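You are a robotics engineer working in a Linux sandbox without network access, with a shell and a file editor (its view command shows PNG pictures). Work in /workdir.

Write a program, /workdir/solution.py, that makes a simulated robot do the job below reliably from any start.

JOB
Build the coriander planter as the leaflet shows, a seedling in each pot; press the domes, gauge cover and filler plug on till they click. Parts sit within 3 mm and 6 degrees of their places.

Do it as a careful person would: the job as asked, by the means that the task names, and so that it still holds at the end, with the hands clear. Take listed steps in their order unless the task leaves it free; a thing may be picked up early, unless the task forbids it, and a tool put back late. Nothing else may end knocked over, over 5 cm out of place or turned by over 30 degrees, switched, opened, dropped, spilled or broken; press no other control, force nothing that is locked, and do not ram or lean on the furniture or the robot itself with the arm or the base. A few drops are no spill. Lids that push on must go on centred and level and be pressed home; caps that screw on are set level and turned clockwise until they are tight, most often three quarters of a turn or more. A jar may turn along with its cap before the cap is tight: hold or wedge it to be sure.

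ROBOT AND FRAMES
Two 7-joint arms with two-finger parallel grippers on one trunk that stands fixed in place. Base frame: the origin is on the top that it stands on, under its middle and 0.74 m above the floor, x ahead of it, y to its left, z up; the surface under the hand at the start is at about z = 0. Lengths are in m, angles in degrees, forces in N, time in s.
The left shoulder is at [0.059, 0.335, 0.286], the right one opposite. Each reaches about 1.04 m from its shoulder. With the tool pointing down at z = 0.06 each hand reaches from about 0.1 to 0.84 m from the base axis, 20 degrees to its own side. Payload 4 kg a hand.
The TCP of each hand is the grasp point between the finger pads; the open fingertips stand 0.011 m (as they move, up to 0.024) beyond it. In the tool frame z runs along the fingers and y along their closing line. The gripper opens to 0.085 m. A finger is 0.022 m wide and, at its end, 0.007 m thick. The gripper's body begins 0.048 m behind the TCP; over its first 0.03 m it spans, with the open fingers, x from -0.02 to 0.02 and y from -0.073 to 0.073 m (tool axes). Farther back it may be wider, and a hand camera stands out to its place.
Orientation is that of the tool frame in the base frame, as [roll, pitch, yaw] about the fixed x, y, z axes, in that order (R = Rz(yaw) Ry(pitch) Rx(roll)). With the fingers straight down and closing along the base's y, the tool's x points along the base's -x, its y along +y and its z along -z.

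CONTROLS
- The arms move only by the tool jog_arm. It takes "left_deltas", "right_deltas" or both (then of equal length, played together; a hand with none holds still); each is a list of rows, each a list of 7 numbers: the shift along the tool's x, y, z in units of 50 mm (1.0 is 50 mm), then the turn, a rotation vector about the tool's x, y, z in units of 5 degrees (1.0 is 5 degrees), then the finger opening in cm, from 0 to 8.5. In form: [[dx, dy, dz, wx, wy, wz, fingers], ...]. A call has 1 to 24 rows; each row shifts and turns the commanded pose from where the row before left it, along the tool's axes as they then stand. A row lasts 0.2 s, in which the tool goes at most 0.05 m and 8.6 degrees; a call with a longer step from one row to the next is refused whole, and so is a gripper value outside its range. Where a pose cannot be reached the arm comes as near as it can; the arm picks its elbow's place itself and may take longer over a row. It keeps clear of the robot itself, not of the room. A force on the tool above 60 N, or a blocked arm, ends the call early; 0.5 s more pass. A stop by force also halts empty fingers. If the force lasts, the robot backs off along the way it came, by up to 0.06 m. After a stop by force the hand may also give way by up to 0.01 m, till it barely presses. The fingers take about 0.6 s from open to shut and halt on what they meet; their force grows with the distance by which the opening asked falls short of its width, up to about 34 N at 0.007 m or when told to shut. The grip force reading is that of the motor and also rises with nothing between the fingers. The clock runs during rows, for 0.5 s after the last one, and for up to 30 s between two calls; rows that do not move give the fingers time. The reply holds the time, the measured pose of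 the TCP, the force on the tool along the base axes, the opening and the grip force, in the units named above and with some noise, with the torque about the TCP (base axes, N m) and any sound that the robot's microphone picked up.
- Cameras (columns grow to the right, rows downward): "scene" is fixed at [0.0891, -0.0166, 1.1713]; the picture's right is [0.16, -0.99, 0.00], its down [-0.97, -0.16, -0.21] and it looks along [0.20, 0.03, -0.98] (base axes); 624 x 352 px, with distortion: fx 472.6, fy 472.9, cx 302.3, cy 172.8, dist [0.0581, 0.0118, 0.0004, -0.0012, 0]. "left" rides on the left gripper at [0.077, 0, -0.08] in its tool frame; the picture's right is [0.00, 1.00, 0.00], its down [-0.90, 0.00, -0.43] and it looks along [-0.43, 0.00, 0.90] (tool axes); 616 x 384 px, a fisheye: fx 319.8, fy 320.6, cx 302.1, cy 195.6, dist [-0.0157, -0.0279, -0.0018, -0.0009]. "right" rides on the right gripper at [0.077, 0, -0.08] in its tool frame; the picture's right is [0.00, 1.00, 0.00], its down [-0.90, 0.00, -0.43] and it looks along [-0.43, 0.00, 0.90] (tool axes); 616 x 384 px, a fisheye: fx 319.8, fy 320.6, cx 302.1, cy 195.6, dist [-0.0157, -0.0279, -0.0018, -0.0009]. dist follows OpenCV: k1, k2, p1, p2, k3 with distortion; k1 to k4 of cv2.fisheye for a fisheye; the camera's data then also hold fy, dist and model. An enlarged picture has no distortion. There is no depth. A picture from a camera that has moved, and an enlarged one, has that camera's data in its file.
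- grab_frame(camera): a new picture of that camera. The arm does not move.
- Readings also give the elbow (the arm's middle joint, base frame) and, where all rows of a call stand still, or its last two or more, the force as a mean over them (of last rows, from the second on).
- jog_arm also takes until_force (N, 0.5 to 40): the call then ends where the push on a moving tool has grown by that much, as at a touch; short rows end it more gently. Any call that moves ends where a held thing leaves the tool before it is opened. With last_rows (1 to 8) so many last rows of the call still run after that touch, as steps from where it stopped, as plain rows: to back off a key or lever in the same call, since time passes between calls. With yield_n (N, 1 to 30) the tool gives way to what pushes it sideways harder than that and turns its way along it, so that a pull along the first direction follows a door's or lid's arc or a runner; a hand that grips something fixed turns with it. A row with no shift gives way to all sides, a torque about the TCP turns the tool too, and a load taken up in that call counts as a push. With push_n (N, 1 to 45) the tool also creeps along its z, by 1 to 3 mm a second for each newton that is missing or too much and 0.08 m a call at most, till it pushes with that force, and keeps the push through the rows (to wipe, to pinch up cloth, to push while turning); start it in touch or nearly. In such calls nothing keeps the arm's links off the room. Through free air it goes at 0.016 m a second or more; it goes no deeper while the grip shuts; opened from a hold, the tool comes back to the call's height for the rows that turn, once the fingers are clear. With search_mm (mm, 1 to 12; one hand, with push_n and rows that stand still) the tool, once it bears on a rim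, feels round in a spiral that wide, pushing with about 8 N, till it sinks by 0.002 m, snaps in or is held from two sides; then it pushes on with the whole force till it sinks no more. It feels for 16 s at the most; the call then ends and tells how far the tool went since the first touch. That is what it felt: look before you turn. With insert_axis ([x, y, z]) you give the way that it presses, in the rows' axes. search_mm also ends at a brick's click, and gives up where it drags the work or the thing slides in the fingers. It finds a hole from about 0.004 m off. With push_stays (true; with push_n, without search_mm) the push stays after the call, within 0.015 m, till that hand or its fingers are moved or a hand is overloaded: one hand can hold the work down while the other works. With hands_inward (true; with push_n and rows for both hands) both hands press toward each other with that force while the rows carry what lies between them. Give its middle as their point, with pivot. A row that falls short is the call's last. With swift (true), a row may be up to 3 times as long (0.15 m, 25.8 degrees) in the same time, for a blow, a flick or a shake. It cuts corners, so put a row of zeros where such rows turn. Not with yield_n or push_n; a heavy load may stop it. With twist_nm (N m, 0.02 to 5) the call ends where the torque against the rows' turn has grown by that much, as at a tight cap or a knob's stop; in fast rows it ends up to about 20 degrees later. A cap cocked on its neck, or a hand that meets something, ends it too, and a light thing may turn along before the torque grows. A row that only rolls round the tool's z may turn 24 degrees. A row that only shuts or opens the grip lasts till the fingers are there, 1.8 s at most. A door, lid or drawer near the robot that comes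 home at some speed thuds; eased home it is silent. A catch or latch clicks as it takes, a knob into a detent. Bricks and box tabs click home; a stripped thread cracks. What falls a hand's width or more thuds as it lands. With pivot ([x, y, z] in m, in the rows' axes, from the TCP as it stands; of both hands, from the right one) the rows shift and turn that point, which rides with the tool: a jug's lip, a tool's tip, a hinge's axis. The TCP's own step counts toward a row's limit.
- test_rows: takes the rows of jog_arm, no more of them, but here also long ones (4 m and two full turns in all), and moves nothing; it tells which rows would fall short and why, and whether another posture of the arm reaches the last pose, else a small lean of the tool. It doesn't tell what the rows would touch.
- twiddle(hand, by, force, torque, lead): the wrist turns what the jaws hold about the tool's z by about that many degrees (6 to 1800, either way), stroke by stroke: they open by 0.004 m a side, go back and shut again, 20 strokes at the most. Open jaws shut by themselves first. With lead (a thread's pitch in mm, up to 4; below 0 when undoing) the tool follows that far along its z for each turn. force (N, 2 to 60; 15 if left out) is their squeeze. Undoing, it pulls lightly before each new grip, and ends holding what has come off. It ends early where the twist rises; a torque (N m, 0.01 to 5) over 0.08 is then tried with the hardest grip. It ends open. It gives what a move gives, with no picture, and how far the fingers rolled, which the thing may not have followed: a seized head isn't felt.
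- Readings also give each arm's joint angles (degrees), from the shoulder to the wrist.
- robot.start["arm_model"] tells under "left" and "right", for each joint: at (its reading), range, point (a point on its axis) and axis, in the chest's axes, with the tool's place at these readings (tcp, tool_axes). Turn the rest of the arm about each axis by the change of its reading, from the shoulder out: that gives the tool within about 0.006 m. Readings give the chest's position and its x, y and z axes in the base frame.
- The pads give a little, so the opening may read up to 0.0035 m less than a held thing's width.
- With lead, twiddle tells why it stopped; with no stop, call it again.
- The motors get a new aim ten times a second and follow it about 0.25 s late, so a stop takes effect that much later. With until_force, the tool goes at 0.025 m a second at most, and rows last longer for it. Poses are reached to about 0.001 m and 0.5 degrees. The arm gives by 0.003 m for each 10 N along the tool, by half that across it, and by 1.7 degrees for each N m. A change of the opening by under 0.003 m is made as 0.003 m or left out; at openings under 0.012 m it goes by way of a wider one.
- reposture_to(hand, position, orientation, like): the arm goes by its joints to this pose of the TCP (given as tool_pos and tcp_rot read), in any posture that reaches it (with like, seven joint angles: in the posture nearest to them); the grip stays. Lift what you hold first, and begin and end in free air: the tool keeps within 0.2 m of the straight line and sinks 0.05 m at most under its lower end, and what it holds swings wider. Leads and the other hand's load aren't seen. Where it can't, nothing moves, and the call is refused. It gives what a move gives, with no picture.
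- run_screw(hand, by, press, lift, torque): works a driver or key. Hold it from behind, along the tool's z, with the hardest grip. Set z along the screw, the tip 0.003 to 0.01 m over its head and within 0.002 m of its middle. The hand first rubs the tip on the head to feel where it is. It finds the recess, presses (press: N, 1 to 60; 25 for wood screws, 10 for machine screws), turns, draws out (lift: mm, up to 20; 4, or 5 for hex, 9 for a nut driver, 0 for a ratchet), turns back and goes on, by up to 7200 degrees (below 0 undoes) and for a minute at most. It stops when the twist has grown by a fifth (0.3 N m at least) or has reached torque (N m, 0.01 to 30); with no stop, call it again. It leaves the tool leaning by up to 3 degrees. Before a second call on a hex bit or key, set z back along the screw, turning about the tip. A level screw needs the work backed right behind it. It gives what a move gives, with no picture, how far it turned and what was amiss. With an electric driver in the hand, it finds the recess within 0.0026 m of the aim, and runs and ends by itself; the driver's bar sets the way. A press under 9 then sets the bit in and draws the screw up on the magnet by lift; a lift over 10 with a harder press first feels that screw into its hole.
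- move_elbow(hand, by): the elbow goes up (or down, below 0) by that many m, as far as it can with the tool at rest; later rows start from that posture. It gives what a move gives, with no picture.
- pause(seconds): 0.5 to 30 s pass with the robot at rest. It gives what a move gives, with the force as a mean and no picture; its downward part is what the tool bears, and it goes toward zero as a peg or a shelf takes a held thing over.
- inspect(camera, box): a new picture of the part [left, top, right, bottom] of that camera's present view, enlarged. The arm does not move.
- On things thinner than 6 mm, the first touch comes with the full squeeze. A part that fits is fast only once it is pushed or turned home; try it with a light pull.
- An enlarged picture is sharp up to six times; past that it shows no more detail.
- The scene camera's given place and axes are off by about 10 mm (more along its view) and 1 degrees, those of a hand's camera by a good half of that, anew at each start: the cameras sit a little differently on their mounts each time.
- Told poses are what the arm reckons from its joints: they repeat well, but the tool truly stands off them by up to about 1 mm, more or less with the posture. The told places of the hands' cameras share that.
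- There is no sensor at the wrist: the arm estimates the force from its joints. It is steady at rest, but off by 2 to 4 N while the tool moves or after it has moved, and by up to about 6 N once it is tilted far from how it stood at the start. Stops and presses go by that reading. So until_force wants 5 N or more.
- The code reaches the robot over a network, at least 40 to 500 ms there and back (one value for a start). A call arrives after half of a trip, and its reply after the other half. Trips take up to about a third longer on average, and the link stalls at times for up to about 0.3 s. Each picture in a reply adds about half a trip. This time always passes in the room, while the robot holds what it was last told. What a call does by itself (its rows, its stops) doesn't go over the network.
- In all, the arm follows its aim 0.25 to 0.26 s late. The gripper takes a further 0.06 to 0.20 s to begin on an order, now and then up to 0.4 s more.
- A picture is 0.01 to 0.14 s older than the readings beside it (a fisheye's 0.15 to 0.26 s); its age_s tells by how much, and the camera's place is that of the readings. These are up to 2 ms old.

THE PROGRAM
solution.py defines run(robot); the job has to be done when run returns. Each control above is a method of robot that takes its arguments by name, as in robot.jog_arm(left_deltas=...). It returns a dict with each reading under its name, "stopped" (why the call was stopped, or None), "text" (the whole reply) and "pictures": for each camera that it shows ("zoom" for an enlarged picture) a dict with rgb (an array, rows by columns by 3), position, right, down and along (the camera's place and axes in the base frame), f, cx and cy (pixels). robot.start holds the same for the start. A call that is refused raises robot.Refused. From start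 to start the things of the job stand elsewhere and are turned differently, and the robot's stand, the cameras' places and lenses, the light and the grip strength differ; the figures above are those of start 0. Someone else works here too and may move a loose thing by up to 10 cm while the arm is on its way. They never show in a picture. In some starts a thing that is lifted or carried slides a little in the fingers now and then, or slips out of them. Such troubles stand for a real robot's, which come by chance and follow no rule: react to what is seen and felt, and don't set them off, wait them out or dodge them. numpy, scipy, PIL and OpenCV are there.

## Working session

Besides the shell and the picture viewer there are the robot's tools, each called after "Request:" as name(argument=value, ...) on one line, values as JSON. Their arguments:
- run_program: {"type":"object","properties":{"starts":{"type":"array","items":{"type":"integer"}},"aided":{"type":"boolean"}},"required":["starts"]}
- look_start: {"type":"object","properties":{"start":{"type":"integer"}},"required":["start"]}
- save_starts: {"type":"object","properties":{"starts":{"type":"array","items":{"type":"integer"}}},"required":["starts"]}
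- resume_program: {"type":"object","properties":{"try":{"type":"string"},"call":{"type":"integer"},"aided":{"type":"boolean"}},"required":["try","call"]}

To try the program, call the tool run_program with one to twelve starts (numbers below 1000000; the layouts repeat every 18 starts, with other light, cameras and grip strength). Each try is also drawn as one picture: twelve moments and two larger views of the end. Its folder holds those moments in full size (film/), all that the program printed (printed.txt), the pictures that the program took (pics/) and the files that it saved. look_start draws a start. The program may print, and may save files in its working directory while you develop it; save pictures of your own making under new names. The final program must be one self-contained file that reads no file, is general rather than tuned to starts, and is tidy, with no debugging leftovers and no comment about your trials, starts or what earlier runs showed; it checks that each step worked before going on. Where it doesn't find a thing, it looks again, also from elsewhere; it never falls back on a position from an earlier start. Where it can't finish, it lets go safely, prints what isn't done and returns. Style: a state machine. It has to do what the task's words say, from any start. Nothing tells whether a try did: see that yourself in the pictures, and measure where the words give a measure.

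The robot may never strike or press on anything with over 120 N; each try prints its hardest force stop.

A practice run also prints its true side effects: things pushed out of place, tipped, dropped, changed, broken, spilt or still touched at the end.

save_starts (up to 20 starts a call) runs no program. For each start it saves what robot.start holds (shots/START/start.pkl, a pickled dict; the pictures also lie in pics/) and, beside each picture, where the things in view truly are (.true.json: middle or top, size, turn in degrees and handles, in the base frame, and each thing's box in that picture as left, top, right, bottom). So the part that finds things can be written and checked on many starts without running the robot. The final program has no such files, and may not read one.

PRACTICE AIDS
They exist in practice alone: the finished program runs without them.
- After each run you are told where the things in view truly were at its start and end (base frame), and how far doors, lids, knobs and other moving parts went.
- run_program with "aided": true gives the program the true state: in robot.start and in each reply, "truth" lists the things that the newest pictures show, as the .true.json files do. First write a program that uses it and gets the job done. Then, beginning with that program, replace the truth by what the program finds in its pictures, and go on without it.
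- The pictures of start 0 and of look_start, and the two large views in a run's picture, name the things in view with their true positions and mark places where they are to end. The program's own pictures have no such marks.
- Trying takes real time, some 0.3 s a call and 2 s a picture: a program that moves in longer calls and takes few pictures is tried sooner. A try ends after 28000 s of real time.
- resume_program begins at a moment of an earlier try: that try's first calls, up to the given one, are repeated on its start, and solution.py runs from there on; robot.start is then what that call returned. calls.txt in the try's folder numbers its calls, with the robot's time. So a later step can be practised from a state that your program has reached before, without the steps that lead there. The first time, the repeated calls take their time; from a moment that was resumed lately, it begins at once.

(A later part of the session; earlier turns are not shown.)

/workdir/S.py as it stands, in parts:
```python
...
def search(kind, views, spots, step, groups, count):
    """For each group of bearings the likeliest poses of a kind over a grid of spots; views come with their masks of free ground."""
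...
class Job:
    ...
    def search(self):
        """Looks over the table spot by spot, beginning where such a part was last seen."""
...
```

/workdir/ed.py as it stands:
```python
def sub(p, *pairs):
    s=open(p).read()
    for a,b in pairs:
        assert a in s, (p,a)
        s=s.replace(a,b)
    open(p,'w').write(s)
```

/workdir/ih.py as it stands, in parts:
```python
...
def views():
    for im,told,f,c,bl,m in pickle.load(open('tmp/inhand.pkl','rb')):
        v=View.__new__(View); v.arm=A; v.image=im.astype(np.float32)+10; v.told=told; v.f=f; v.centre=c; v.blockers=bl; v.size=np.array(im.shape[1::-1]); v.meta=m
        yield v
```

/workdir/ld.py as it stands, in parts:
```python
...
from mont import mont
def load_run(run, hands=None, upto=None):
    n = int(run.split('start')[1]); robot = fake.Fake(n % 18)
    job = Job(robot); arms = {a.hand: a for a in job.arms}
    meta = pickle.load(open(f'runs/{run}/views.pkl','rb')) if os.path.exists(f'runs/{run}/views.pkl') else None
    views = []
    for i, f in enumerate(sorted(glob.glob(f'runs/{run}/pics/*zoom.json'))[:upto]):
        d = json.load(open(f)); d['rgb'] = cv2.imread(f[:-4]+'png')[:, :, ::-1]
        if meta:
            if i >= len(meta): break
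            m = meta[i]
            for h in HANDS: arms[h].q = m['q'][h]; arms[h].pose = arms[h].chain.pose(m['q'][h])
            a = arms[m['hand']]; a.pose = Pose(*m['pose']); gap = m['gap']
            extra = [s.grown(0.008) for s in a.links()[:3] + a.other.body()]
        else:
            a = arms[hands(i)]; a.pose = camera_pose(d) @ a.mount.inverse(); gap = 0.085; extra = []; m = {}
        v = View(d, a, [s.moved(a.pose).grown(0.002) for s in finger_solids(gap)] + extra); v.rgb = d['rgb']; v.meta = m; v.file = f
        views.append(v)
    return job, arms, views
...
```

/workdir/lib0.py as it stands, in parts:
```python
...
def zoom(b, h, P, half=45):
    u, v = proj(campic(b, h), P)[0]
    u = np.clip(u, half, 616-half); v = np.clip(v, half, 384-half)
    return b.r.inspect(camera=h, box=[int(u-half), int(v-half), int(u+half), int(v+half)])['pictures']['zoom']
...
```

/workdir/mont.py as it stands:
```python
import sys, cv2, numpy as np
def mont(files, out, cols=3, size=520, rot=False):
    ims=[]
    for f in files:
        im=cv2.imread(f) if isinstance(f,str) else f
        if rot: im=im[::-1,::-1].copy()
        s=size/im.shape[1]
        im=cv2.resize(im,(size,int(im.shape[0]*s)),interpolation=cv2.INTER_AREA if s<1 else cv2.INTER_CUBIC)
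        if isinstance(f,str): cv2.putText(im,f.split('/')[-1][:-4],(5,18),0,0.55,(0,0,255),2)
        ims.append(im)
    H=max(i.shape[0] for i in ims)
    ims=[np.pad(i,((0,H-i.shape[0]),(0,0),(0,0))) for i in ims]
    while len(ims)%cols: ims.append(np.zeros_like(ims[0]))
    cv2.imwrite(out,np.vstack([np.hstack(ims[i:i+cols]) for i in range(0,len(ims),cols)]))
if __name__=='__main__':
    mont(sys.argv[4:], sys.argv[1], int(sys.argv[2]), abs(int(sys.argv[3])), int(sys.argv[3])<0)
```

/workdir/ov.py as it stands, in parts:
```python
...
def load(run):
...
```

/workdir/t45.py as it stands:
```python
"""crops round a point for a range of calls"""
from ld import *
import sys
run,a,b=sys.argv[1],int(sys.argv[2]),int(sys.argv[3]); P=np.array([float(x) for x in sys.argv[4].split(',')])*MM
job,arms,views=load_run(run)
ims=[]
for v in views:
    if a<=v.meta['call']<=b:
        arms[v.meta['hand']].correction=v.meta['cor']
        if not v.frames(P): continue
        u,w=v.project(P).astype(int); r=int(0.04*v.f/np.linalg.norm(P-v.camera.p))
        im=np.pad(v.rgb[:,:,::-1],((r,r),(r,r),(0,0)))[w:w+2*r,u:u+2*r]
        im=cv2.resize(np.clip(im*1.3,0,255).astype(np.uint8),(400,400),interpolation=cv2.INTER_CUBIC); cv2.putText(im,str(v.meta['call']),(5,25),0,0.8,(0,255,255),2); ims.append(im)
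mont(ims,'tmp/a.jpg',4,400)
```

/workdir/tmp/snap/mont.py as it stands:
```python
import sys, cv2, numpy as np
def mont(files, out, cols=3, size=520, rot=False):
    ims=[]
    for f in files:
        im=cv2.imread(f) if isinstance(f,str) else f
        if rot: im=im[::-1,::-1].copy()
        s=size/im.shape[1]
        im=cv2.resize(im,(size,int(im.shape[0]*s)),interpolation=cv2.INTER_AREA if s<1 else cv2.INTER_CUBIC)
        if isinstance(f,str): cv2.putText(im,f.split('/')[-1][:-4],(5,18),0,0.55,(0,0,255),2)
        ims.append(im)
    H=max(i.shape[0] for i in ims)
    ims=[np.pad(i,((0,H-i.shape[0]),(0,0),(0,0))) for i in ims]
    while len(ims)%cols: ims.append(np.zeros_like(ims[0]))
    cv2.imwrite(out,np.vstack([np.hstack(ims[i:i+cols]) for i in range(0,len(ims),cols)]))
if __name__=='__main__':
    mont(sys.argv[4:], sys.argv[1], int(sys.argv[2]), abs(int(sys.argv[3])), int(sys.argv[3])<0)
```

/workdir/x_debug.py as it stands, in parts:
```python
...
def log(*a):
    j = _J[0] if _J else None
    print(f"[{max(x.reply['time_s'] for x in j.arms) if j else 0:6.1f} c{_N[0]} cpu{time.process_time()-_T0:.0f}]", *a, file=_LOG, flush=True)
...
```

```bash
cd /workdir && cat src/e_vision.py
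```

```text
# ---------------------------------------------------------------- seeing

# For each colour: weights of log red, green and blue, scaled so that a clear edge against the surroundings makes a step of 1.
CUES = {"orange": (2.5, -2, -0.5), "red": (1.5, -1.5, 0), "green": (-1.2, 2.4, -1.2), "blue": (0, -2.4, 2.4), "teal": (-2, 1, 1),
        "brown": (2.5, -3, -0.5), "black": (-0.7, -0.7, -0.7), "white": (0.8, 0.8, 0.8), "milky": (4, -8, 10), "grey": (5, -8, 3), "": (0, 0, 0)}


def camera_pose(picture):
    axes = np.stack([picture["right"], picture["down"], picture["along"]], 1)
    return Pose(np.array(picture["position"], float), Rotation.from_matrix(axes).as_matrix())


def sample(image, uv):
    return cv2.remap(image, np.ascontiguousarray(uv, np.float32), None, cv2.INTER_LINEAR)


class View:
    """An enlarged picture of a hand's camera, with the solids that stood in its way."""

    def __init__(self, picture, arm, blockers):
        self.arm, self.blockers = arm, blockers
        self.told, self.f = camera_pose(picture), picture["f"]
        self.centre = np.array([picture["cx"], picture["cy"]], np.float32)
        self.image = cv2.GaussianBlur(picture["rgb"].astype(np.float32), (0, 0), 0.8) + 10
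        self.size = np.array(self.image.shape[1::-1])

    @property
    def camera(self):
        return self.told.nudged(self.arm.correction)

    def pixels(self, local):
        return local[..., :2] * (self.f / np.maximum(local[..., 2:], 0.01)) + self.centre

    def project(self, points):
        return self.pixels(self.camera.local(points))

    def frames(self, points, border=0):
        uv = self.project(points)
        return ((uv > border) & (uv < self.size - 1 - border)).all(-1)

    def normals(self, points, tangents):
        along = unit(self.project(points + tangents * MM) - self.project(points))
        return np.stack([along[:, 1], -along[:, 0]], 1)

    def free_ground(self, solids, height=0.035, step=8):
        """A mask of where the picture shows the level plane at that height."""
        camera = self.camera
        uv = np.stack(np.meshgrid(*[(np.arange(n // step) + 0.5) * step for n in self.size]), -1)
        rays = np.dstack([(uv - self.centre) / self.f, np.ones(uv.shape[:2])]) @ camera.R.T
        ground = camera.p + rays * ((height - camera.p[2]) / np.minimum(rays[..., 2:], -0.05))
        free = ~hidden(self.blockers + solids, ground.reshape(-1, 3), camera.p).reshape(uv.shape[:2])
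        return cv2.resize(np.float32(free), tuple(self.size))

    def cue(self, colour, blur):
        return cv2.GaussianBlur(np.log(self.image) @ np.float32(CUES[colour]), (0, 0), blur)

    def stands_out(self, colour, free, layers, reach):
        """Which points of a grid lie, in any of its layers, within reach of a small patch of the colour."""
        scale = self.f / self.camera.p[2]
        patches = cv2.morphologyEx(self.cue(colour, 0.003 * scale), cv2.MORPH_TOPHAT, np.ones((int(0.08 * scale),) * 2))
        patches = cv2.dilate(patches * free, np.ones((int(2 * reach * scale),) * 2))
        return np.max([sample(patches, self.project(layer)) for layer in layers], 0) > 0.6

    def slopes(self, colour, blur, free):
        """Where the colour's cue falls off, each edge as a vector no longer than 1; and where the view is free."""
        slope = np.dstack(np.gradient(self.cue(colour, blur))[::-1]) * np.float32(-2.5 * blur)
        slope /= np.sqrt((slope ** 2).sum(-1, keepdims=True) + 0.3)
        return np.dstack([slope * free[..., None], free])


def outline(kind, eye, count):
    """About so many points of the outline that an eye sees, their tangents and their pieces' numbers, in the kind's frame.

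    Points with more of the same colour beside them get the number -1."""
    view = frame_about(unit(UP * kind.height / 2 - eye))

    def flat(points):
        seen = (points - eye) @ view
        return 1000 * seen[:, :2] / np.maximum(seen[:, 2:], 0.01)

    loops = []
    for piece in kind.pieces:
        order = cv2.convexHull(np.float32(flat(piece.points)), returnPoints=False)[:, 0]
        loops.append(piece.points[np.append(order, order[0])[::-1 if piece.opening else 1]])
    runs = [np.append(0, np.cumsum(np.linalg.norm(np.diff(loop, axis=0), axis=1))) for loop in loops]
    spacing = sum(run[-1] for run in runs) / count
    found = []
    for i, (piece, loop, run) in enumerate(zip(kind.pieces, loops, runs)):
        n = int(max(run[-1] / spacing, count / 20, 4))
        at = (np.arange(n) + 0.5) * run[-1] / n
        j = np.searchsorted(run, at) - 1
        tangents = unit(loop[j + 1] - loop[j])
        points = loop[j] + tangents * (at - run[j])[:, None]
        number = np.full(n, i)
        for other, border in zip(kind.pieces, loops):
            if kind.round and other is not piece and other.colour == piece.colour != "":
                beside, border = flat(points + unit(np.cross(tangents, points - eye)) * MM), flat(border)
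                a, b = np.diff(border, axis=0), beside[:, None] - border[:-1]
                number[(a[:, 0] * b[..., 1] > a[:, 1] * b[..., 0]).all(1)] = -1
        keep = piece.side * (np.cross(tangents, UP) * (eye - points)).sum(1) >= 0
        found.append((points[keep], tangents[keep], number[keep]))
    points, tangents, pieces = map(np.concatenate, zip(*found))
    keep = ~hidden(kind.opaque, points, eye)
    return points[keep], tangents[keep], pieces[keep]


@dataclass
class Edges:
    """The edges that a view shows near a thing's outline."""
    view: View
    points: np.ndarray
    normals: np.ndarray
    found: np.ndarray
    offset: np.ndarray
    strength: np.ndarray
    colour: np.ndarray
    pieces: np.ndarray
    scale: float


def find_edges(view, thing, window, solids, count=120):
    """Looks across the thing's outline, this far to both sides, for the clearest edge."""
    eye = view.camera.p
    points, tangents, pieces = outline(thing.kind, thing.pose.local(eye), count)
    placed = thing.pose.apply(points)
    scale = view.f / np.linalg.norm(thing.middle - eye)
    reach = max(window * scale, 3.0)
    keep = view.frames(placed, reach / 2 + 3) & ~hidden(view.blockers + solids, placed + 1.5 * MM * unit(eye - placed), eye)
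    if keep.sum() < 8:
        return None
    uv, normals = view.project(placed[keep]), view.normals(placed[keep], tangents[keep] @ thing.pose.R.T)
    step = max(reach / 14, 0.5)
    across = np.arange(-int(reach / step) - 2, int(reach / step) + 3) * step
    lines = uv[:, None] + across[:, None] * normals[:, None]
    aside = normals[:, None, ::-1] * (1, -1) * np.clip(0.0007 * scale, 1.2, 2.5)
    values = np.mean([sample(view.image, np.clip(lines + k * aside, 0, view.size - 1)) for k in range(-2, 3)], 0)
    drop = (values[:, :-4] - values[:, 4:]) / values.mean(1, keepdims=True)
    cues = np.array([CUES[piece.colour] for piece in thing.kind.pieces] + [CUES[""]])[pieces[keep]]
    signed = (drop * cues[:, None]).sum(-1)
    plain = np.linalg.norm(drop, axis=-1)
    across = across[2:-2]
    merit = plain * (1 + np.tanh(4 * signed) * 0.6) * np.exp(-0.5 * (across / reach) ** 2)
    rows, best = np.arange(len(uv)), np.clip(merit.argmax(1), 1, len(across) - 2)
    a, b, c = (plain[rows, best + k] for k in (-1, 0, 1))
    offset = across[best] + step * np.clip(0.5 * (a - c) / np.minimum(a - 2 * b + c, -1e-6), -1, 1)
    colour = np.where(cues.any(1), signed[rows, best], np.nan)
    return Edges(view, points[keep], normals, uv + offset[:, None] * normals, offset, b, colour, pieces[keep], scale)


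@dataclass
class Guess:
    """A thing's pose, with how far it may be off: three shifts (mm) and three turns (degrees) along a frame's axes."""
    thing: Thing
    frame: Pose
    spread: tuple

    def moved(self, step):
        return self.frame.nudged(step) @ self.frame.inverse() @ self.thing.pose


def refine(guesses, views, windows, solids=(), calibrating=None):
    """Moves the guesses onto the edges in the views, through ever narrower windows (mm); may also correct an arm's camera."""
    spread = np.array([guess.spread for guess in guesses] + [(8, 8, 8, 1, 1, 1)] * bool(calibrating)) * np.repeat([MM, np.pi / 180], 3)
    free, x = np.flatnonzero(spread), np.zeros(spread.shape)
    if calibrating:
        x[-1] = calibrating.correction

    def misses(x):
        poses = [guess.moved(step) for guess, step in zip(guesses, x)]
        cameras = {view: view.told.nudged(x[-1]) for view in views} if calibrating else fixed
        return np.concatenate([((e.view.pixels(cameras[e.view].local(poses[i].apply(e.points))) - e.found) * e.normals).sum(1) for i, e in seen])

    fixed = {view: view.camera for view in views}
    for window in windows:
        seen = [(i, find_edges(view, Thing(guess.thing.kind, guess.moved(x[i])), window * MM, list(solids)))
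                for i, guess in enumerate(guesses) for view in views]
        seen = [(i, e) for i, e in seen if e]
        if not seen:
            break
        width = np.concatenate([np.full(len(e.offset), max(window * MM * e.scale / 5, 0.6)) for _, e in seen])
        trust = np.concatenate([np.minimum(e.strength / 0.08, 1) ** 2 for _, e in seen]) / width ** 2 / 8
        miss = misses(x)
        J = np.stack([misses(x + 1e-5 * (np.arange(x.size) == k).reshape(x.shape)) - miss for k in free], 1) / 1e-5
        prior, change = 1 / spread.flat[free] ** 2, np.zeros(len(free))
        for soft in (4, 2, 1, 1, 1):
            weight = trust / (1 + ((miss + J @ change) / (width * soft)) ** 2) ** 2
            change = -np.linalg.solve((J.T * weight) @ J + np.diag(prior), (J.T * weight) @ miss + prior * x.flat[free])
        x.flat[free] += change
        if calibrating:
            calibrating.correction = x[-1].copy()
    return [replace(guess.thing, pose=guess.moved(step)) for guess, step in zip(guesses, x)]


def support(thing, views, solids=(), contrast=0.0):
    """The share of the thing's outline that the views show, colour by colour, and how many views' worth of it lay open.

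    The share is cut where the colour falls off by less than the given contrast across the outline."""
    seen = [e for e in (find_edges(view, thing, 3 * MM, list(solids)) for view in views) if e]
    if not seen:
        return 0.0, 0.0
    hits = np.concatenate([(np.abs(e.offset) < max(0.7 * MM * e.scale, 1.2)) * np.clip(e.strength / 0.03 - 0.5, 0, 1)
                           * np.where(np.isnan(e.colour), 1, np.clip(0.25 + e.colour * 4, 0, 1)) for e in seen])
    pieces = np.concatenate([e.pieces for e in seen])
    colours = np.array([piece.colour for piece in thing.kind.pieces])[pieces[pieces >= 0]]
    groups = [hits[pieces >= 0][colours == colour] for colour in set(colours)]
    weights = [min(len(group), 25 * len(seen)) for group in groups]
    share = sum(w * group.mean() for w, group in zip(weights, groups)) / (sum(weights) + 2)
    steps = np.concatenate([e.colour for e in seen])
    if contrast and not np.isnan(steps).all():
        share *= np.clip(np.nanmedian(steps) / contrast, 0.55, 1)
    return share, len(hits) / 100


def search(kind, views, spots, step, groups, count):
    """For each group of bearings the likeliest poses of a kind over a grid of spots; views come with their masks of free ground."""
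    bearings = sum(groups, [])
    colours = np.array([piece.colour for piece in kind.pieces] + [""])
    likely = np.full(spots.shape[:2], not kind.round)
    for view, free in views if kind.round else []:
        layers = [spots + UP * min(kind.height * 0.8, 0.09), spots + UP * 0.015]
        likely |= view.stands_out(colours[colours != ""][-1], free, layers, 0.026 if kind in (COVER, FLOAT) else 0.008)
    likely &= spots[..., 2] >= 0
    cells = np.argwhere(likely)
    tiles = cells // 20 @ (1000, 1)
    total, seen = np.zeros((2, len(cells), len(bearings)), np.float32)
    for view, free in views:
        camera = view.camera
        slopes = {colour: view.slopes(colour, 0.55 * step * view.f / camera.p[2], free) for colour in set(colours) - {""}}
        shown = view.frames(spots[likely], -30)
        for tile in np.unique(tiles[shown]):
            chosen = np.flatnonzero(shown & (tiles == tile))
            places = spots[tuple(cells[chosen].T)]
            middle, local = places.mean(0), np.float32(camera.local(places))
            outlines = [rough_outline(posed(kind, middle + UP * height, R), camera.p) for R, height in bearings]
            points, tangents, pieces = map(np.concatenate, zip(*outlines))
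            owners = np.repeat(np.eye(len(bearings), dtype=np.float32), [len(one[0]) for one in outlines], 0)
            for colour, image in slopes.items():
                own = colours[pieces] == colour
                if own.any():
                    normals = np.float32(view.normals(points[own], tangents[own]))
                    values = sample(image, view.pixels(local[:, None] + np.float32((points[own] - middle) @ camera.R)))
                    total[chosen] += (values[..., 0] * normals[:, 0] + values[..., 1] * normals[:, 1]) @ owners[own]
                    seen[chosen] += values[..., 2] @ owners[own]
    found = []
    scores = np.split(total / (np.maximum(seen, 40) + 10), np.cumsum([len(group) for group in groups]), 1)
    for group, score in zip(groups, scores):
        best = np.zeros(likely.shape, np.float32)
        best[likely] = score.max(1)
        peaks = np.flatnonzero(((best >= cv2.dilate(best, np.ones((7, 7)))) & (best > 0.2))[likely])
        peaks = peaks[np.argsort(-best[likely][peaks])][:count]
        found += [posed(kind, spots[tuple(cells[i])] + UP * group[k][1], group[k][0]) for i, k in zip(peaks, score[peaks].argmax(1))]
    return found


def grid(low, high, step, ground):
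    spots = np.stack(np.meshgrid(*[np.arange(a, b, step) for a, b in zip(low[:2], high[:2])], [0.0], indexing="ij"), -1)[:, :, 0]
    spots[..., 2] = ground(spots)
    return spots


def posed(kind, middle, R):
    return Thing(kind, Pose(middle - R[:, 2] * kind.height / 2, R))


def upended(thing):
    return posed(thing.kind, thing.middle, thing.pose.R @ turn(EY, 180))


@lru_cache(maxsize=None)
def stock_outline(kind, slope, remove, round_about):
    eye = turn(UP, round_about) @ turn(EY, slope) @ UP * 1.3 ** remove + UP * kind.height / 2
    return outline(kind, eye, 120 if not kind.round else 48 + 16 * (len(kind.pieces) - 1))


def rough_outline(thing, eye):
    """The outline in the base frame, taken from a stock of outlines for similar views."""
    kind, pose = thing.kind, thing.pose
    x, y, z = pose.local(eye) - UP * kind.height / 2
    slope, about = np.degrees(np.arctan2(np.hypot(x, y), z)), np.degrees(np.arctan2(y, x))
    remove = round(np.log(np.sqrt(x * x + y * y + z * z)) / np.log(1.3))
    if kind.round:
        pose, about = Pose(pose.p, pose.R @ turn(UP, about)), 0
    points, tangents, pieces = stock_outline(kind, round(slope / 6) * 6, remove, round(about / 30) * 30)
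    return pose.apply(points), tangents @ pose.R.T, pieces
```

```bash
cd /workdir && cat src/e_x_find.py
```

```text
# ---------------------------------------------------------------- finding things

LIKELY, SURE = 0.41, 0.62
CLEAR = {TANK: 0.3, DECK: 0.5}
MISTAKABLE_TURNS = {PLUG: range(0, 360, 45), POT: range(0, 360, 45), DOME: (0, 15, 165, 180, 195, 345), COVER: (0, 180)}


def bearings_of(kind):
    """The ways in which a part may rest: standing, and lying."""
    pitch, height = LYING[kind]
    return [[(np.eye(3), kind.height / 2)] + [(turn(EY, 180), kind.height / 2)] * (kind in FLAT_TOPPED),
            [(turn(UP, a) @ turn(EY, pitch), height) for a in range(0, 180 if kind is WICK else 360, 15)]]


def is_lying(thing):
    return bool(abs(thing.pose.axis[2]) < 0.8)


def air_under(thing, ground):
    skin = thing.pose.apply(thing.kind.skin)
    return (skin[:, 2] - ground(skin)).min()


def resting(thing, ground):
    """The part set down on the ground under it, as a guess."""
    kind, axis = thing.kind, thing.pose.axis
    if thing.perched:
        return Guess(thing, thing.pose, (3, 3, 5, 6, 6, 0))
    if not kind.round:
        return Guess(thing, thing.pose, (20, 20, 0.7, 0.2, 0.2, 5))
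    if is_lying(thing):
        if np.ptp(ground(thing.pose.apply(kind.skin))) > MM:
            tipped = [posed(kind, thing.middle, R @ thing.pose.R) for R in turn(unit(np.cross(UP, axis)), np.arange(-20, 21, 2.0))]
            thing = max(tipped, key=lambda one: air_under(one, ground))
        over, spread = air_under(thing, ground) + (kind is not WICK) * MM, (20, 20, 3, 0, 8, 30)
    else:
        thing, spread = posed(kind, thing.middle, np.eye(3) if axis[2] > 0 else turn(EY, 180)), (20, 20, 0.7, 0.3, 0.3, 0)
        over = thing.middle[2] - kind.height / 2 - ground(thing.middle[None])[0]
    thing = Thing(kind, thing.pose.shifted(-UP * over))
    return Guess(thing, Pose(thing.middle, turn(UP, heading_of(axis))), spread)


def fit_resting(thing, views, ground, solids):
    """The part fitted to the views, with the belief that they give."""
    views = [view for view in views if view.frames(thing.middle, -20)]
    solids, fits = near(solids, thing.middle, 0.15), []
    at_edge = thing.kind.round and np.ptp([ground(thing.points(), inset) for inset in (0.006, -0.006)]) > MM
    for inset in (0.003, -0.003) if at_edge else (0,):
        fit = thing
        for windows in ((8, 5), (3, 2, 1.5)):
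            fit, = refine([resting(fit, partial(ground, inset=inset))], views, windows, solids)
        share, amount = support(fit, views, solids, 0.42)
        usual = fit.pose.axis[2] > (0.8 if fit.kind is PLUG else -0.8)
        fits.append(replace(fit, belief=share * min(1.0, 0.4 + amount) * (1.0 if usual else 0.88)))
    return likeliest(fits)


def likeliest(things):
    return max(things, key=lambda thing: thing.belief)


def look_alikes(guess):
    """Other ways of resting that look much like the guess."""
    kind, pitch, towards = guess.kind, LYING[guess.kind][0], heading_of(guess.pose.axis)
    lying = [turn(UP, towards + by) @ turn(EY, pitch) for by in MISTAKABLE_TURNS.get(kind, (0,))]
    upright = [R for R, _ in bearings_of(kind)[0]]
    ways = lying + upright if kind is PLUG else lying if is_lying(guess) else upright
    return [posed(kind, guess.middle, R) for R in ways if angle_between(R[:, 2], guess.pose.axis) > 4]


def identify(guess, views, ground, solids):
    """The part fitted to the views in the way of resting that suits them best."""
    fit = fit_resting(guess, views, ground, solids)
    others = look_alikes(guess) if guess.kind.round and 0.15 < fit.belief < 0.85 else []
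    return likeliest([fit] + [fit_resting(other, views, ground, solids) for other in others])


def near(solids, point, distance):
    return [solid for solid in solids if solid.distance(point[None])[0] < distance]


def overlap(thing, solids):
    """Whether the part would reach well into any of the solids."""
    core = thing.middle + (thing.pose.apply(thing.kind.skin) - thing.middle) * 0.5
    return clearance(solids, np.c_[core, np.zeros(len(core))]) < 0


def in_plain_view(thing, views, solids):
    points = thing.points()
    return any((view.frames(points, 5) & ~hidden(view.blockers + solids, points + 0.02 * unit(view.camera.p - points), view.camera.p)).mean() > 0.85
               for view in views)


def take_stock(scene, views, low, high, aimed_at=()):
    """Brings the list of loose parts up to date between two corners, from views of that area."""
    doubted = [part for part in scene.loose if part.kind.round and ((part.middle[:2] > low) & (part.middle[:2] < high)).all()
               and (part in aimed_at or in_plain_view(part, views, scene.standing([part])))]
    found = [identify(part, views, scene.ground, scene.solids([part])) for part in doubted]
    scene.loose = [part for part in scene.loose if part not in doubted]
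    solids, taken = scene.solids(), scene.standing(holders=False)
    masked = [(view, view.free_ground(taken)) for view in views]
    barred = {kind: [bounds(scene.leaflet)] + [bounds(scene.seats[0].part)] * (kind is not WICK) for kind in LYING}
    for kind in LYING:
        if scene.wanted(kind):
            spots = grid(low, high, 0.005, scene.ground)
            probes = np.insert(spots + 0.014 * UP, 3, 0.005, -1)[:, :, None]
            spots[clearance(taken + barred[kind], probes) < 0, 2] = -1
            guesses = search(kind, masked, spots, 0.005, bearings_of(kind), 2 + min(2 * scene.wanted(kind), len(views)))
            found += [identify(guess, views, scene.ground, solids) for guess in guesses]
    for part in found:
        part.belief -= 0.12 * sum(other.kind is part.kind and np.linalg.norm(other.middle - part.middle) < 0.015 for other in scene.mirages)
    for part in sorted(found, key=lambda part: -part.belief):
        missing = sum(other.kind is part.kind for other in scene.loose) < scene.wanted(part.kind)
        if part.belief > (LIKELY if missing else SURE) and (part.perched or not overlap(part, taken + barred[part.kind])):
            scene.loose.append(part)
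            taken = taken + part.solids()


def find_perched(seat, views, scene):
    """The part that has stopped part way in the seat, or None."""
    leans = [np.eye(3)] + [turn(heading(towards), 15) for towards in range(0, 360, 60)]
    guesses = [Thing(seat.kind, seat.pose(above) @ Pose(np.zeros(3), lean), perched=True)
               for above in np.arange(0, seat.entry + 4, 8) for lean in leans]
    best = likeliest(fit_resting(guess, views, scene.ground, scene.standing()) for guess in guesses)
    return best if best.belief > LIKELY + 0.05 else None


def is_planted(pot, view):
    """Whether the view shows something in the pot's mouth, which is much darker than its rim when empty."""
    mouth, rim = (pot.pose.apply(points) for points in (np.vstack([circle(0, 0, 58, r, 12) for r in (4, 8, 12)]), circle(0, 0, 51, 21.5)))
    shown = view.frames(mouth, 3) & ~hidden(view.blockers, mouth, view.camera.p)
    inside, around = (np.median(sample(view.image, view.project(points)[None]).max(-1)) for points in (mouth, rim))
    return shown.mean() > 0.8 and inside > 0.72 * around


def find_fixture(kind, views, middle, reach, height, solids=(), yaws=range(0, 360, 6)):
    """The likeliest few rough poses of the board, the leaflet, the tank or the deck, from a search round a point."""
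    masked = [(view, view.free_ground(list(solids))) for view in views]
    bearings = [(turn(UP, yaw), kind.height / 2) for yaw in yaws]
    found = search(kind, masked, grid(middle[:2] - reach, middle[:2] + reach, 0.01, lambda spots: height), 0.01, [bearings], 3)
    if not found:
        raise Setback(f"the {kind.name} is not in view")
    return found


def level_guess(thing, spread=20):
    return Guess(thing, thing.pose, (spread, spread, 0.05, 0.03, 0.03, spread / 4))


def best_fit(kind, poses, views, solids=()):
    """The tank or the deck, fitted from the best of the poses; as shading inside a rim misleads, fits are begun all round each."""
    rough = [refine([level_guess(Thing(kind, pose))], views, (20, 12, 7, 4), solids)[0].pose for pose in poses]
    starts = poses[:1] + [pose.nudged(np.array([x, y, 0, 0, 0, 0]) * MM) for pose in rough for x in (0, 3, -3) for y in (0, 3, -3)]
    fits = [refine([level_guess(Thing(kind, pose), 5)], views, (2.5, 1.5, 1.5), solids)[0] for pose in starts]
    return likeliest(replace(fit, belief=support(fit, views, solids)[0]) for fit in fits)


def right_way_round(thing, views):
    """The tank or the deck as it is, or end for end about its own middle or that of its stations."""
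    ways = [Pose(2 * about * MM * EX, turn(UP, 180)) for about in (0, np.mean(STATIONS))]
    return best_fit(thing.kind, [thing.pose] + [thing.pose @ way for way in ways], views)


def find_again(thing, views, solids, strictness=1.0):
    """The tank or the deck fitted to the views, also if it has been moved."""
    yaws = heading_of(thing.pose.R[:, 0]) + np.arange(-60, 61, 5)
    moved = find_fixture(thing.kind, views, thing.middle, 0.14, thing.pose.p[2], solids, yaws)
    fit = best_fit(thing.kind, [one.pose for one in [thing] + moved], views, solids)
    if fit.belief < CLEAR[thing.kind] * strictness:
        raise Setback(f"the {thing.kind.name} is not seen clearly")
    return fit


def calibrate(arm, views, fixtures):
    """Finds how the hand's camera sits, and the fixtures' poses with it."""
    for windows in ((20, 12, 7, 4, 2), (12, 7, 4, 2, 1.5), (4, 2, 1.5, 1.5)):
        fixtures = refine([level_guess(fixture) for fixture in fixtures], views, windows, calibrating=arm)
        fixtures = [right_way_round(fixture, views) for fixture in fixtures]
    if any(fixture.belief < CLEAR[fixture.kind] for fixture in fixtures):
        arm.correction = np.zeros(6)
        raise Setback("the tank and the deck are not seen clearly")
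    return fixtures


def bounds(thing):
    """A box round the whole of a thing."""
    points = np.vstack([piece.points for piece in thing.kind.pieces])
    return box(*np.stack([points.min(0), points.max(0)], 1) / MM).moved(thing.pose)


def find_board(views, fixtures):
    """The board under the tank and the deck."""
    solids = [bounds(fixture).grown(0.012) for fixture in fixtures]
    board = find_fixture(BOARD, views, np.mean([fixture.middle for fixture in fixtures], 0), 0.11, 0, solids, range(-6, 7, 2))[0]
    return refine([level_guess(board)], views, (15, 8, 4, 2), solids)[0]


def find_leaflet(views, board):
    """The leaflet, which leans on its stand beyond the board."""
    leaflet = find_fixture(LEAFLET, views, board.pose.apply(0.2 * EX), 0.15, 0, yaws=range(-12, 13, 3))[0]
    return refine([level_guess(leaflet)], views, (15, 8, 4, 2))[0]
```

```bash
cd /workdir && export OMP_NUM_THREADS=1; timeout 400 python3 t45.py 022_start85 862 900 290,137,38; cp tmp/a.jpg tmp/a85.jpg; timeout 400 python3 t45.py 022_start100 0 950 8,-159,26; cp tmp/a.jpg tmp/a100.jpg
```

```text
(no output)
```

View /workdir/tmp/a85.jpg

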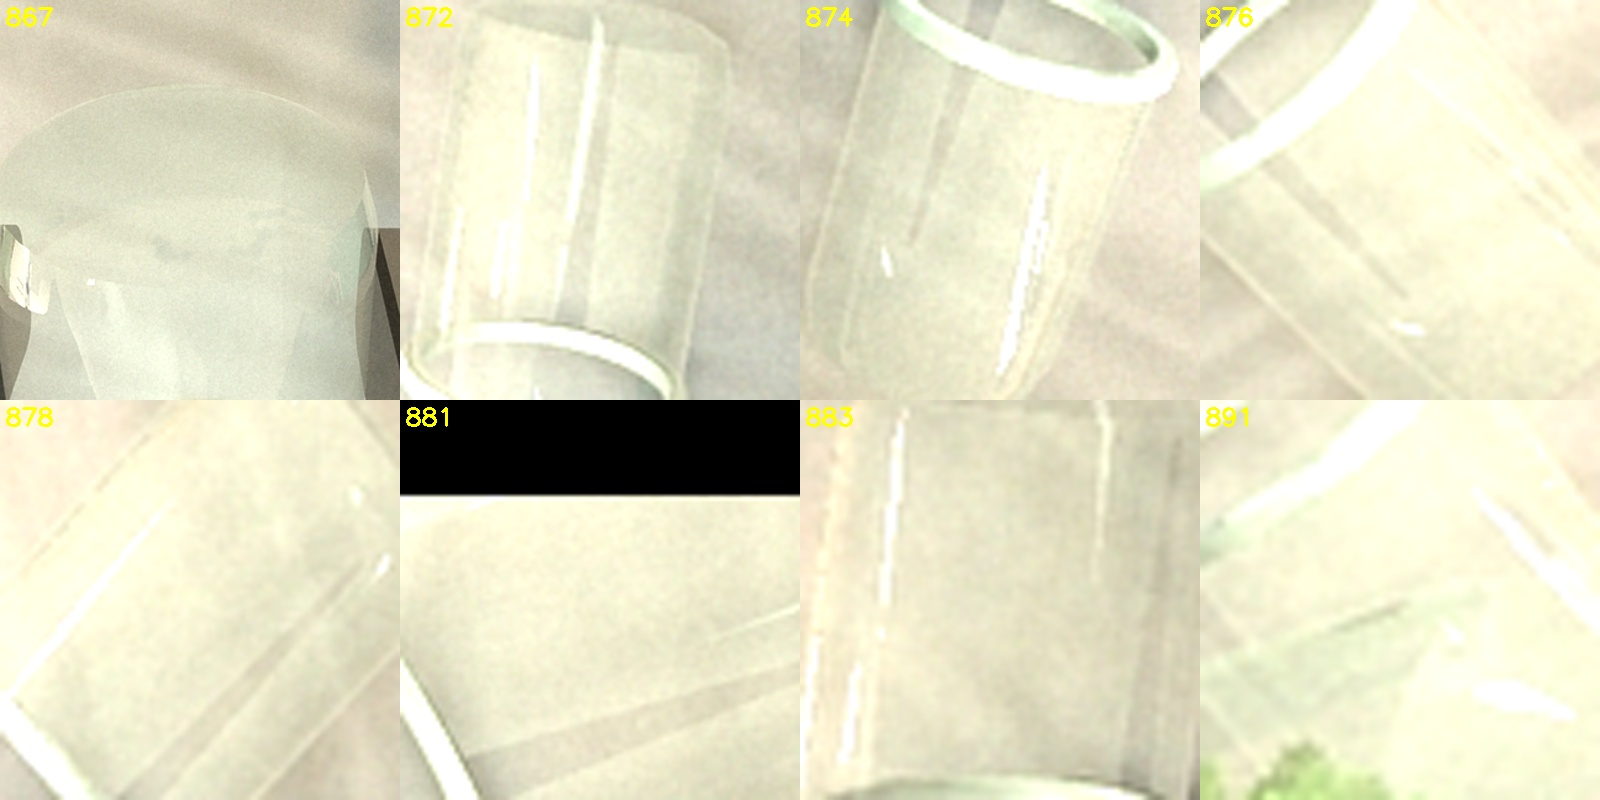

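View /workdir/tmp/a100.jpg

```text
read_image /workdir/tmp/a100.jpg failed: ret.returncode=1, ret.stderr=b'convert: the picture is 1600x6400 pixels; each side may be at most 4096\n'
```

```bash
cd /workdir && python3 -c "
import cv2,glob
from mont import mont
import pickle
m=pickle.load(open('runs/022_start85/views.pkl','rb')); fs=sorted(glob.glob('runs/022_start85/pics/*zoom.png'))
ims=[]
for k,f in zip(m,fs):
    if 858<=k['call']<=874: print(k['call'],k['hand'],k['pose'][0].round(3),k['gap'],k['load'] is not None); im=cv2.resize(cv2.imread(f),(520,520)); cv2.putText(im,str(k['call']),(5,25),0,0.8,(0,0,255),2); ims.append(im)
mont(ims,'tmp/a.jpg',3,520)
im=cv2.imread('tmp/a100.jpg'); cv2.imwrite('tmp/b.jpg',cv2.resize(im,None,fx=0.25,fy=0.25).reshape(4,400,400,3).transpose(1,0,2,3).reshape(400,1600,3))
"; grep -E "^ *(859|86[0-9])\b" runs/022_start85/calls.txt
```

```text
858 left [0.3   0.14  0.096] 0.0516 True
864 left [0.31  0.118 0.218] 0.0852 False
867 left [0.269 0.068 0.208] 0.0852 False
872 right [ 0.231 -0.082  0.292] 0.0852 False
874 right [ 0.292 -0.096  0.288] 0.0852 False
859 1942.9 s jog_arm
860 1946.0 s jog_arm
861 1947.4 s jog_arm
862 1949.4 s jog_arm
863 1951.6 s jog_arm
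864 1951.8 s inspect
865 1959.0 s jog_arm
866 1960.1 s jog_arm
867 1960.3 s inspect
868 1966.6 s jog_arm
869 1969.5 s jog_arm
```

View /workdir/tmp/a.jpg

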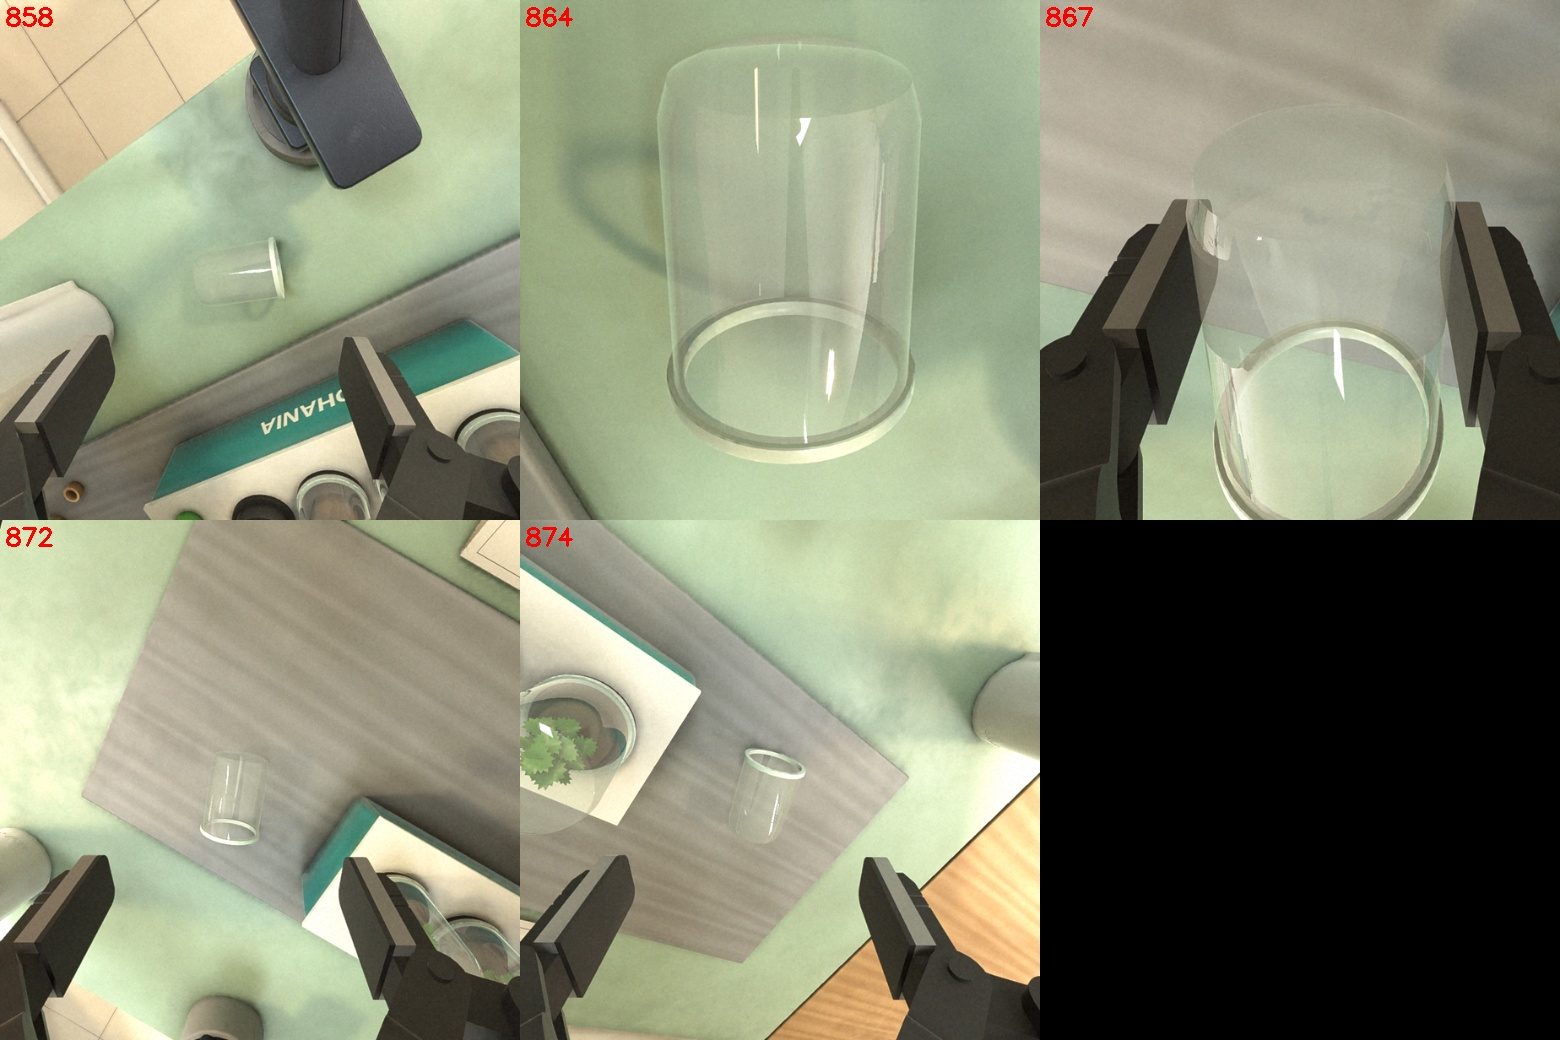

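```bash
cd /workdir && ls runs/022_start85/pics | head -4; ls runs/022_start85/pics | grep png | tail -4; python3 - <<'E'
import glob,pickle,json,numpy as np
for r in sorted(glob.glob('runs/02[012]*')):
    m=pickle.load(open(r+'/views.pkl','rb')); fs=sorted(glob.glob(r+'/pics/*zoom.json'))
    print(r[5:],len(m),len(fs),end=' | ')
E
cat dome_stats2.py | head -50
```

```text
000_left.json
000_left.png
000_right.json
000_right.png
993_zoom.png
995_zoom.png
997_zoom.png
999_zoom.png
020_start55 196 196 | 020_start57 242 242 | 020_start58 219 219 | 020_start60 216 216 | 020_start61 188 188 | 020_start63 194 194 | 020_start64 202 202 | 020_start65 247 247 | 021_start56 225 225 | 021_start59 121 121 | 021_start62 229 229 | 021_start66 203 203 | 021_start67 207 207 | 021_start68 268 268 | 021_start69 194 194 | 021_start70 92 92 | 021_start71 242 242 | 021_start75 211 211 | 021_start82 103 103 | 022_start100 295 295 | 022_start74 220 220 | 022_start77 240 240 | 022_start78 262 262 | 022_start80 208 208 | 022_start83 227 227 | 022_start84 218 218 | 022_start85 297 297 | 022_start86 212 212 | 022_start87 200 200 | 022_start88 215 215 | 022_start89 216 216 | import re,glob,sys,pickle,numpy as np
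kind=sys.argv[1]; out=[]
for f in sorted(sum([glob.glob(f'runs/{p}*/log.txt') for p in sys.argv[2:]],[])):
    meta=pickle.load(open(f[:-7]+'views.pkl','rb'))
    k=None; cur=None
    for l in open(f):
        m=re.search(r'held (.*?)@.* gap ([\d.]+) w ([\d.]+)',l)
        if m: k=m[1]; gap=m[2]; cur=None
        if k!=kind: continue
        m=re.search(r'c(\d+) cpu\d+\] INSERT (\w)',l)
        if m and cur is None:
            c=int(m[1]); v=[x for x in meta if x['call']>c][0]; cur=dict(run=f.split('/')[1],c=c,R=v['pose'][1],gap=gap,h=m[2])
        if cur is None: continue
        m=re.search(r'in hand foot (\[.*?\]) ax \[(.*?)\] b([\d.]+)',l)
        if m and 'foot' not in cur: cur['foot']=np.array(eval(m[1])); cur['b']=m[3]; cur['ax']=np.array(m[2].split(),float)
        m=re.search(r'seat (\[.*?\]) yaw',l)
        if m and 'seat' not in cur: cur['seat']=np.array(eval(m[1]))
        m=re.search(r"'until_force': 6} (\[.*?\])",l)
        if m and 'p' not in cur: cur['p']=np.array(eval(m[1]))
        m=re.search(r"\] +jog_arm .*?} (\[.*?\]) F",l)
        if m: cur['last']=np.array(eval(m[1]))
        if 'let go' in l and 'p' in cur and 'done' not in cur:
            cur['done']=1; R=cur['R']
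            e0=R.T@(cur['p']+R@cur['foot']-cur['seat']); d=R.T@(cur['last']-cur['p'])
            out.append((*e0,*d[:2],*cur['foot'],*np.degrees(cur['ax'][:2])))
            if len(sys.argv)<9: print(cur['run'][:3],cur['run'][9:],cur['c'],cur['h'],cur['gap'],'touch err',e0.round(1),'moved',d[:2].round(1),'foot',cur['foot'],'tilt',np.degrees(cur['ax'][:2]).round(1),cur['b'])
out=np.array(out); j=out[:,2]<-6
print('jam',j.sum(),out[j].mean(0).round(2),out[j].std(0).round(2)); print('free',(~j).sum(),out[~j].mean(0).round(2),out[~j].std(0).round(2))
```

```bash
cd /workdir && export OMP_NUM_THREADS=1; sed -i "s#sorted(glob.glob(f'runs/{run}/pics/\*zoom.json'))#sorted(glob.glob(f'runs/{run}/pics/*zoom.json'),key=lambda f:int(os.path.basename(f).split('_')[0]))#" ld.py && sed -i 's/def load_run(run, hands=None, upto=None):/def load_run(run, hands=None, upto=None, calls=None):/; s/            m = meta\[i\]/            m = meta[i]/' ld.py && python3 - <<'E'
from ed import sub
sub('ld.py',("        d = json.load(open(f));","        if calls is not None and meta[i]['call'] not in calls: continue\n        d = json.load(open(f));"))
E
cat > t53.py <<'E'
"""collects dome cases: (run, calls, pose)"""
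import re,glob,pickle,numpy as np
cases=[]
for f in sorted(glob.glob('runs/01[89]*/log.txt')+glob.glob('runs/02*/log.txt')):
    run=f.split('/')[1]
    try: meta=pickle.load(open(f[:-7]+'views.pkl','rb'))
    except: continue
    app=None
    for l in open(f):
        m=re.search(r' c(\d+) cpu\d+\] APPROACH',l)
        if m: app=int(m[1])
        m=re.search(r' c(\d+) cpu\d+\] +held dome@(\[.*?\]) ax(\[.*?\]) b([\d.]+)',l)
        if m:
            calls=[x['call'] for x in meta if app<x['call']<=int(m[1])]
            cases.append((run,calls[:2],calls[-1],np.array(eval(m[2]))/1000,np.array(eval(m[3])),float(m[4])))
cases.append(('022_start85',[864,867],None,np.array([.290,.137,.038]),np.array([.94,.34,-.01]),0))
pickle.dump(cases,open('tmp/domes.pkl','wb')); print(len(cases),len({c[0] for c in cases}), np.percentile([c[5] for c in cases if abs(c[4][2])<.5],[2,10,25,50,75]), np.percentile([c[5] for c in cases if abs(c[4][2])>.5],[2,10,25,50,75]))
E
python3 t53.py; timeout 400 python3 t45.py 022_start100 0 950 8,-159,26; python3 -c "
import cv2
im=cv2.imread('tmp/a.jpg'); print(im.shape); h=im.shape[0]//400
import numpy as np
t=[im[i*400:(i+1)*400,j*400:(j+1)*400] for i in range(h) for j in range(4)]
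from mont import mont
mont([cv2.resize(x,(200,200)) for x in t],'tmp/a.jpg',8,200)"
```

```text
254 30 [0.4892 0.654  0.74   0.8    0.86  ] [0.694 0.79  0.82  0.87  0.91 ]
(6400, 1600, 3)
```

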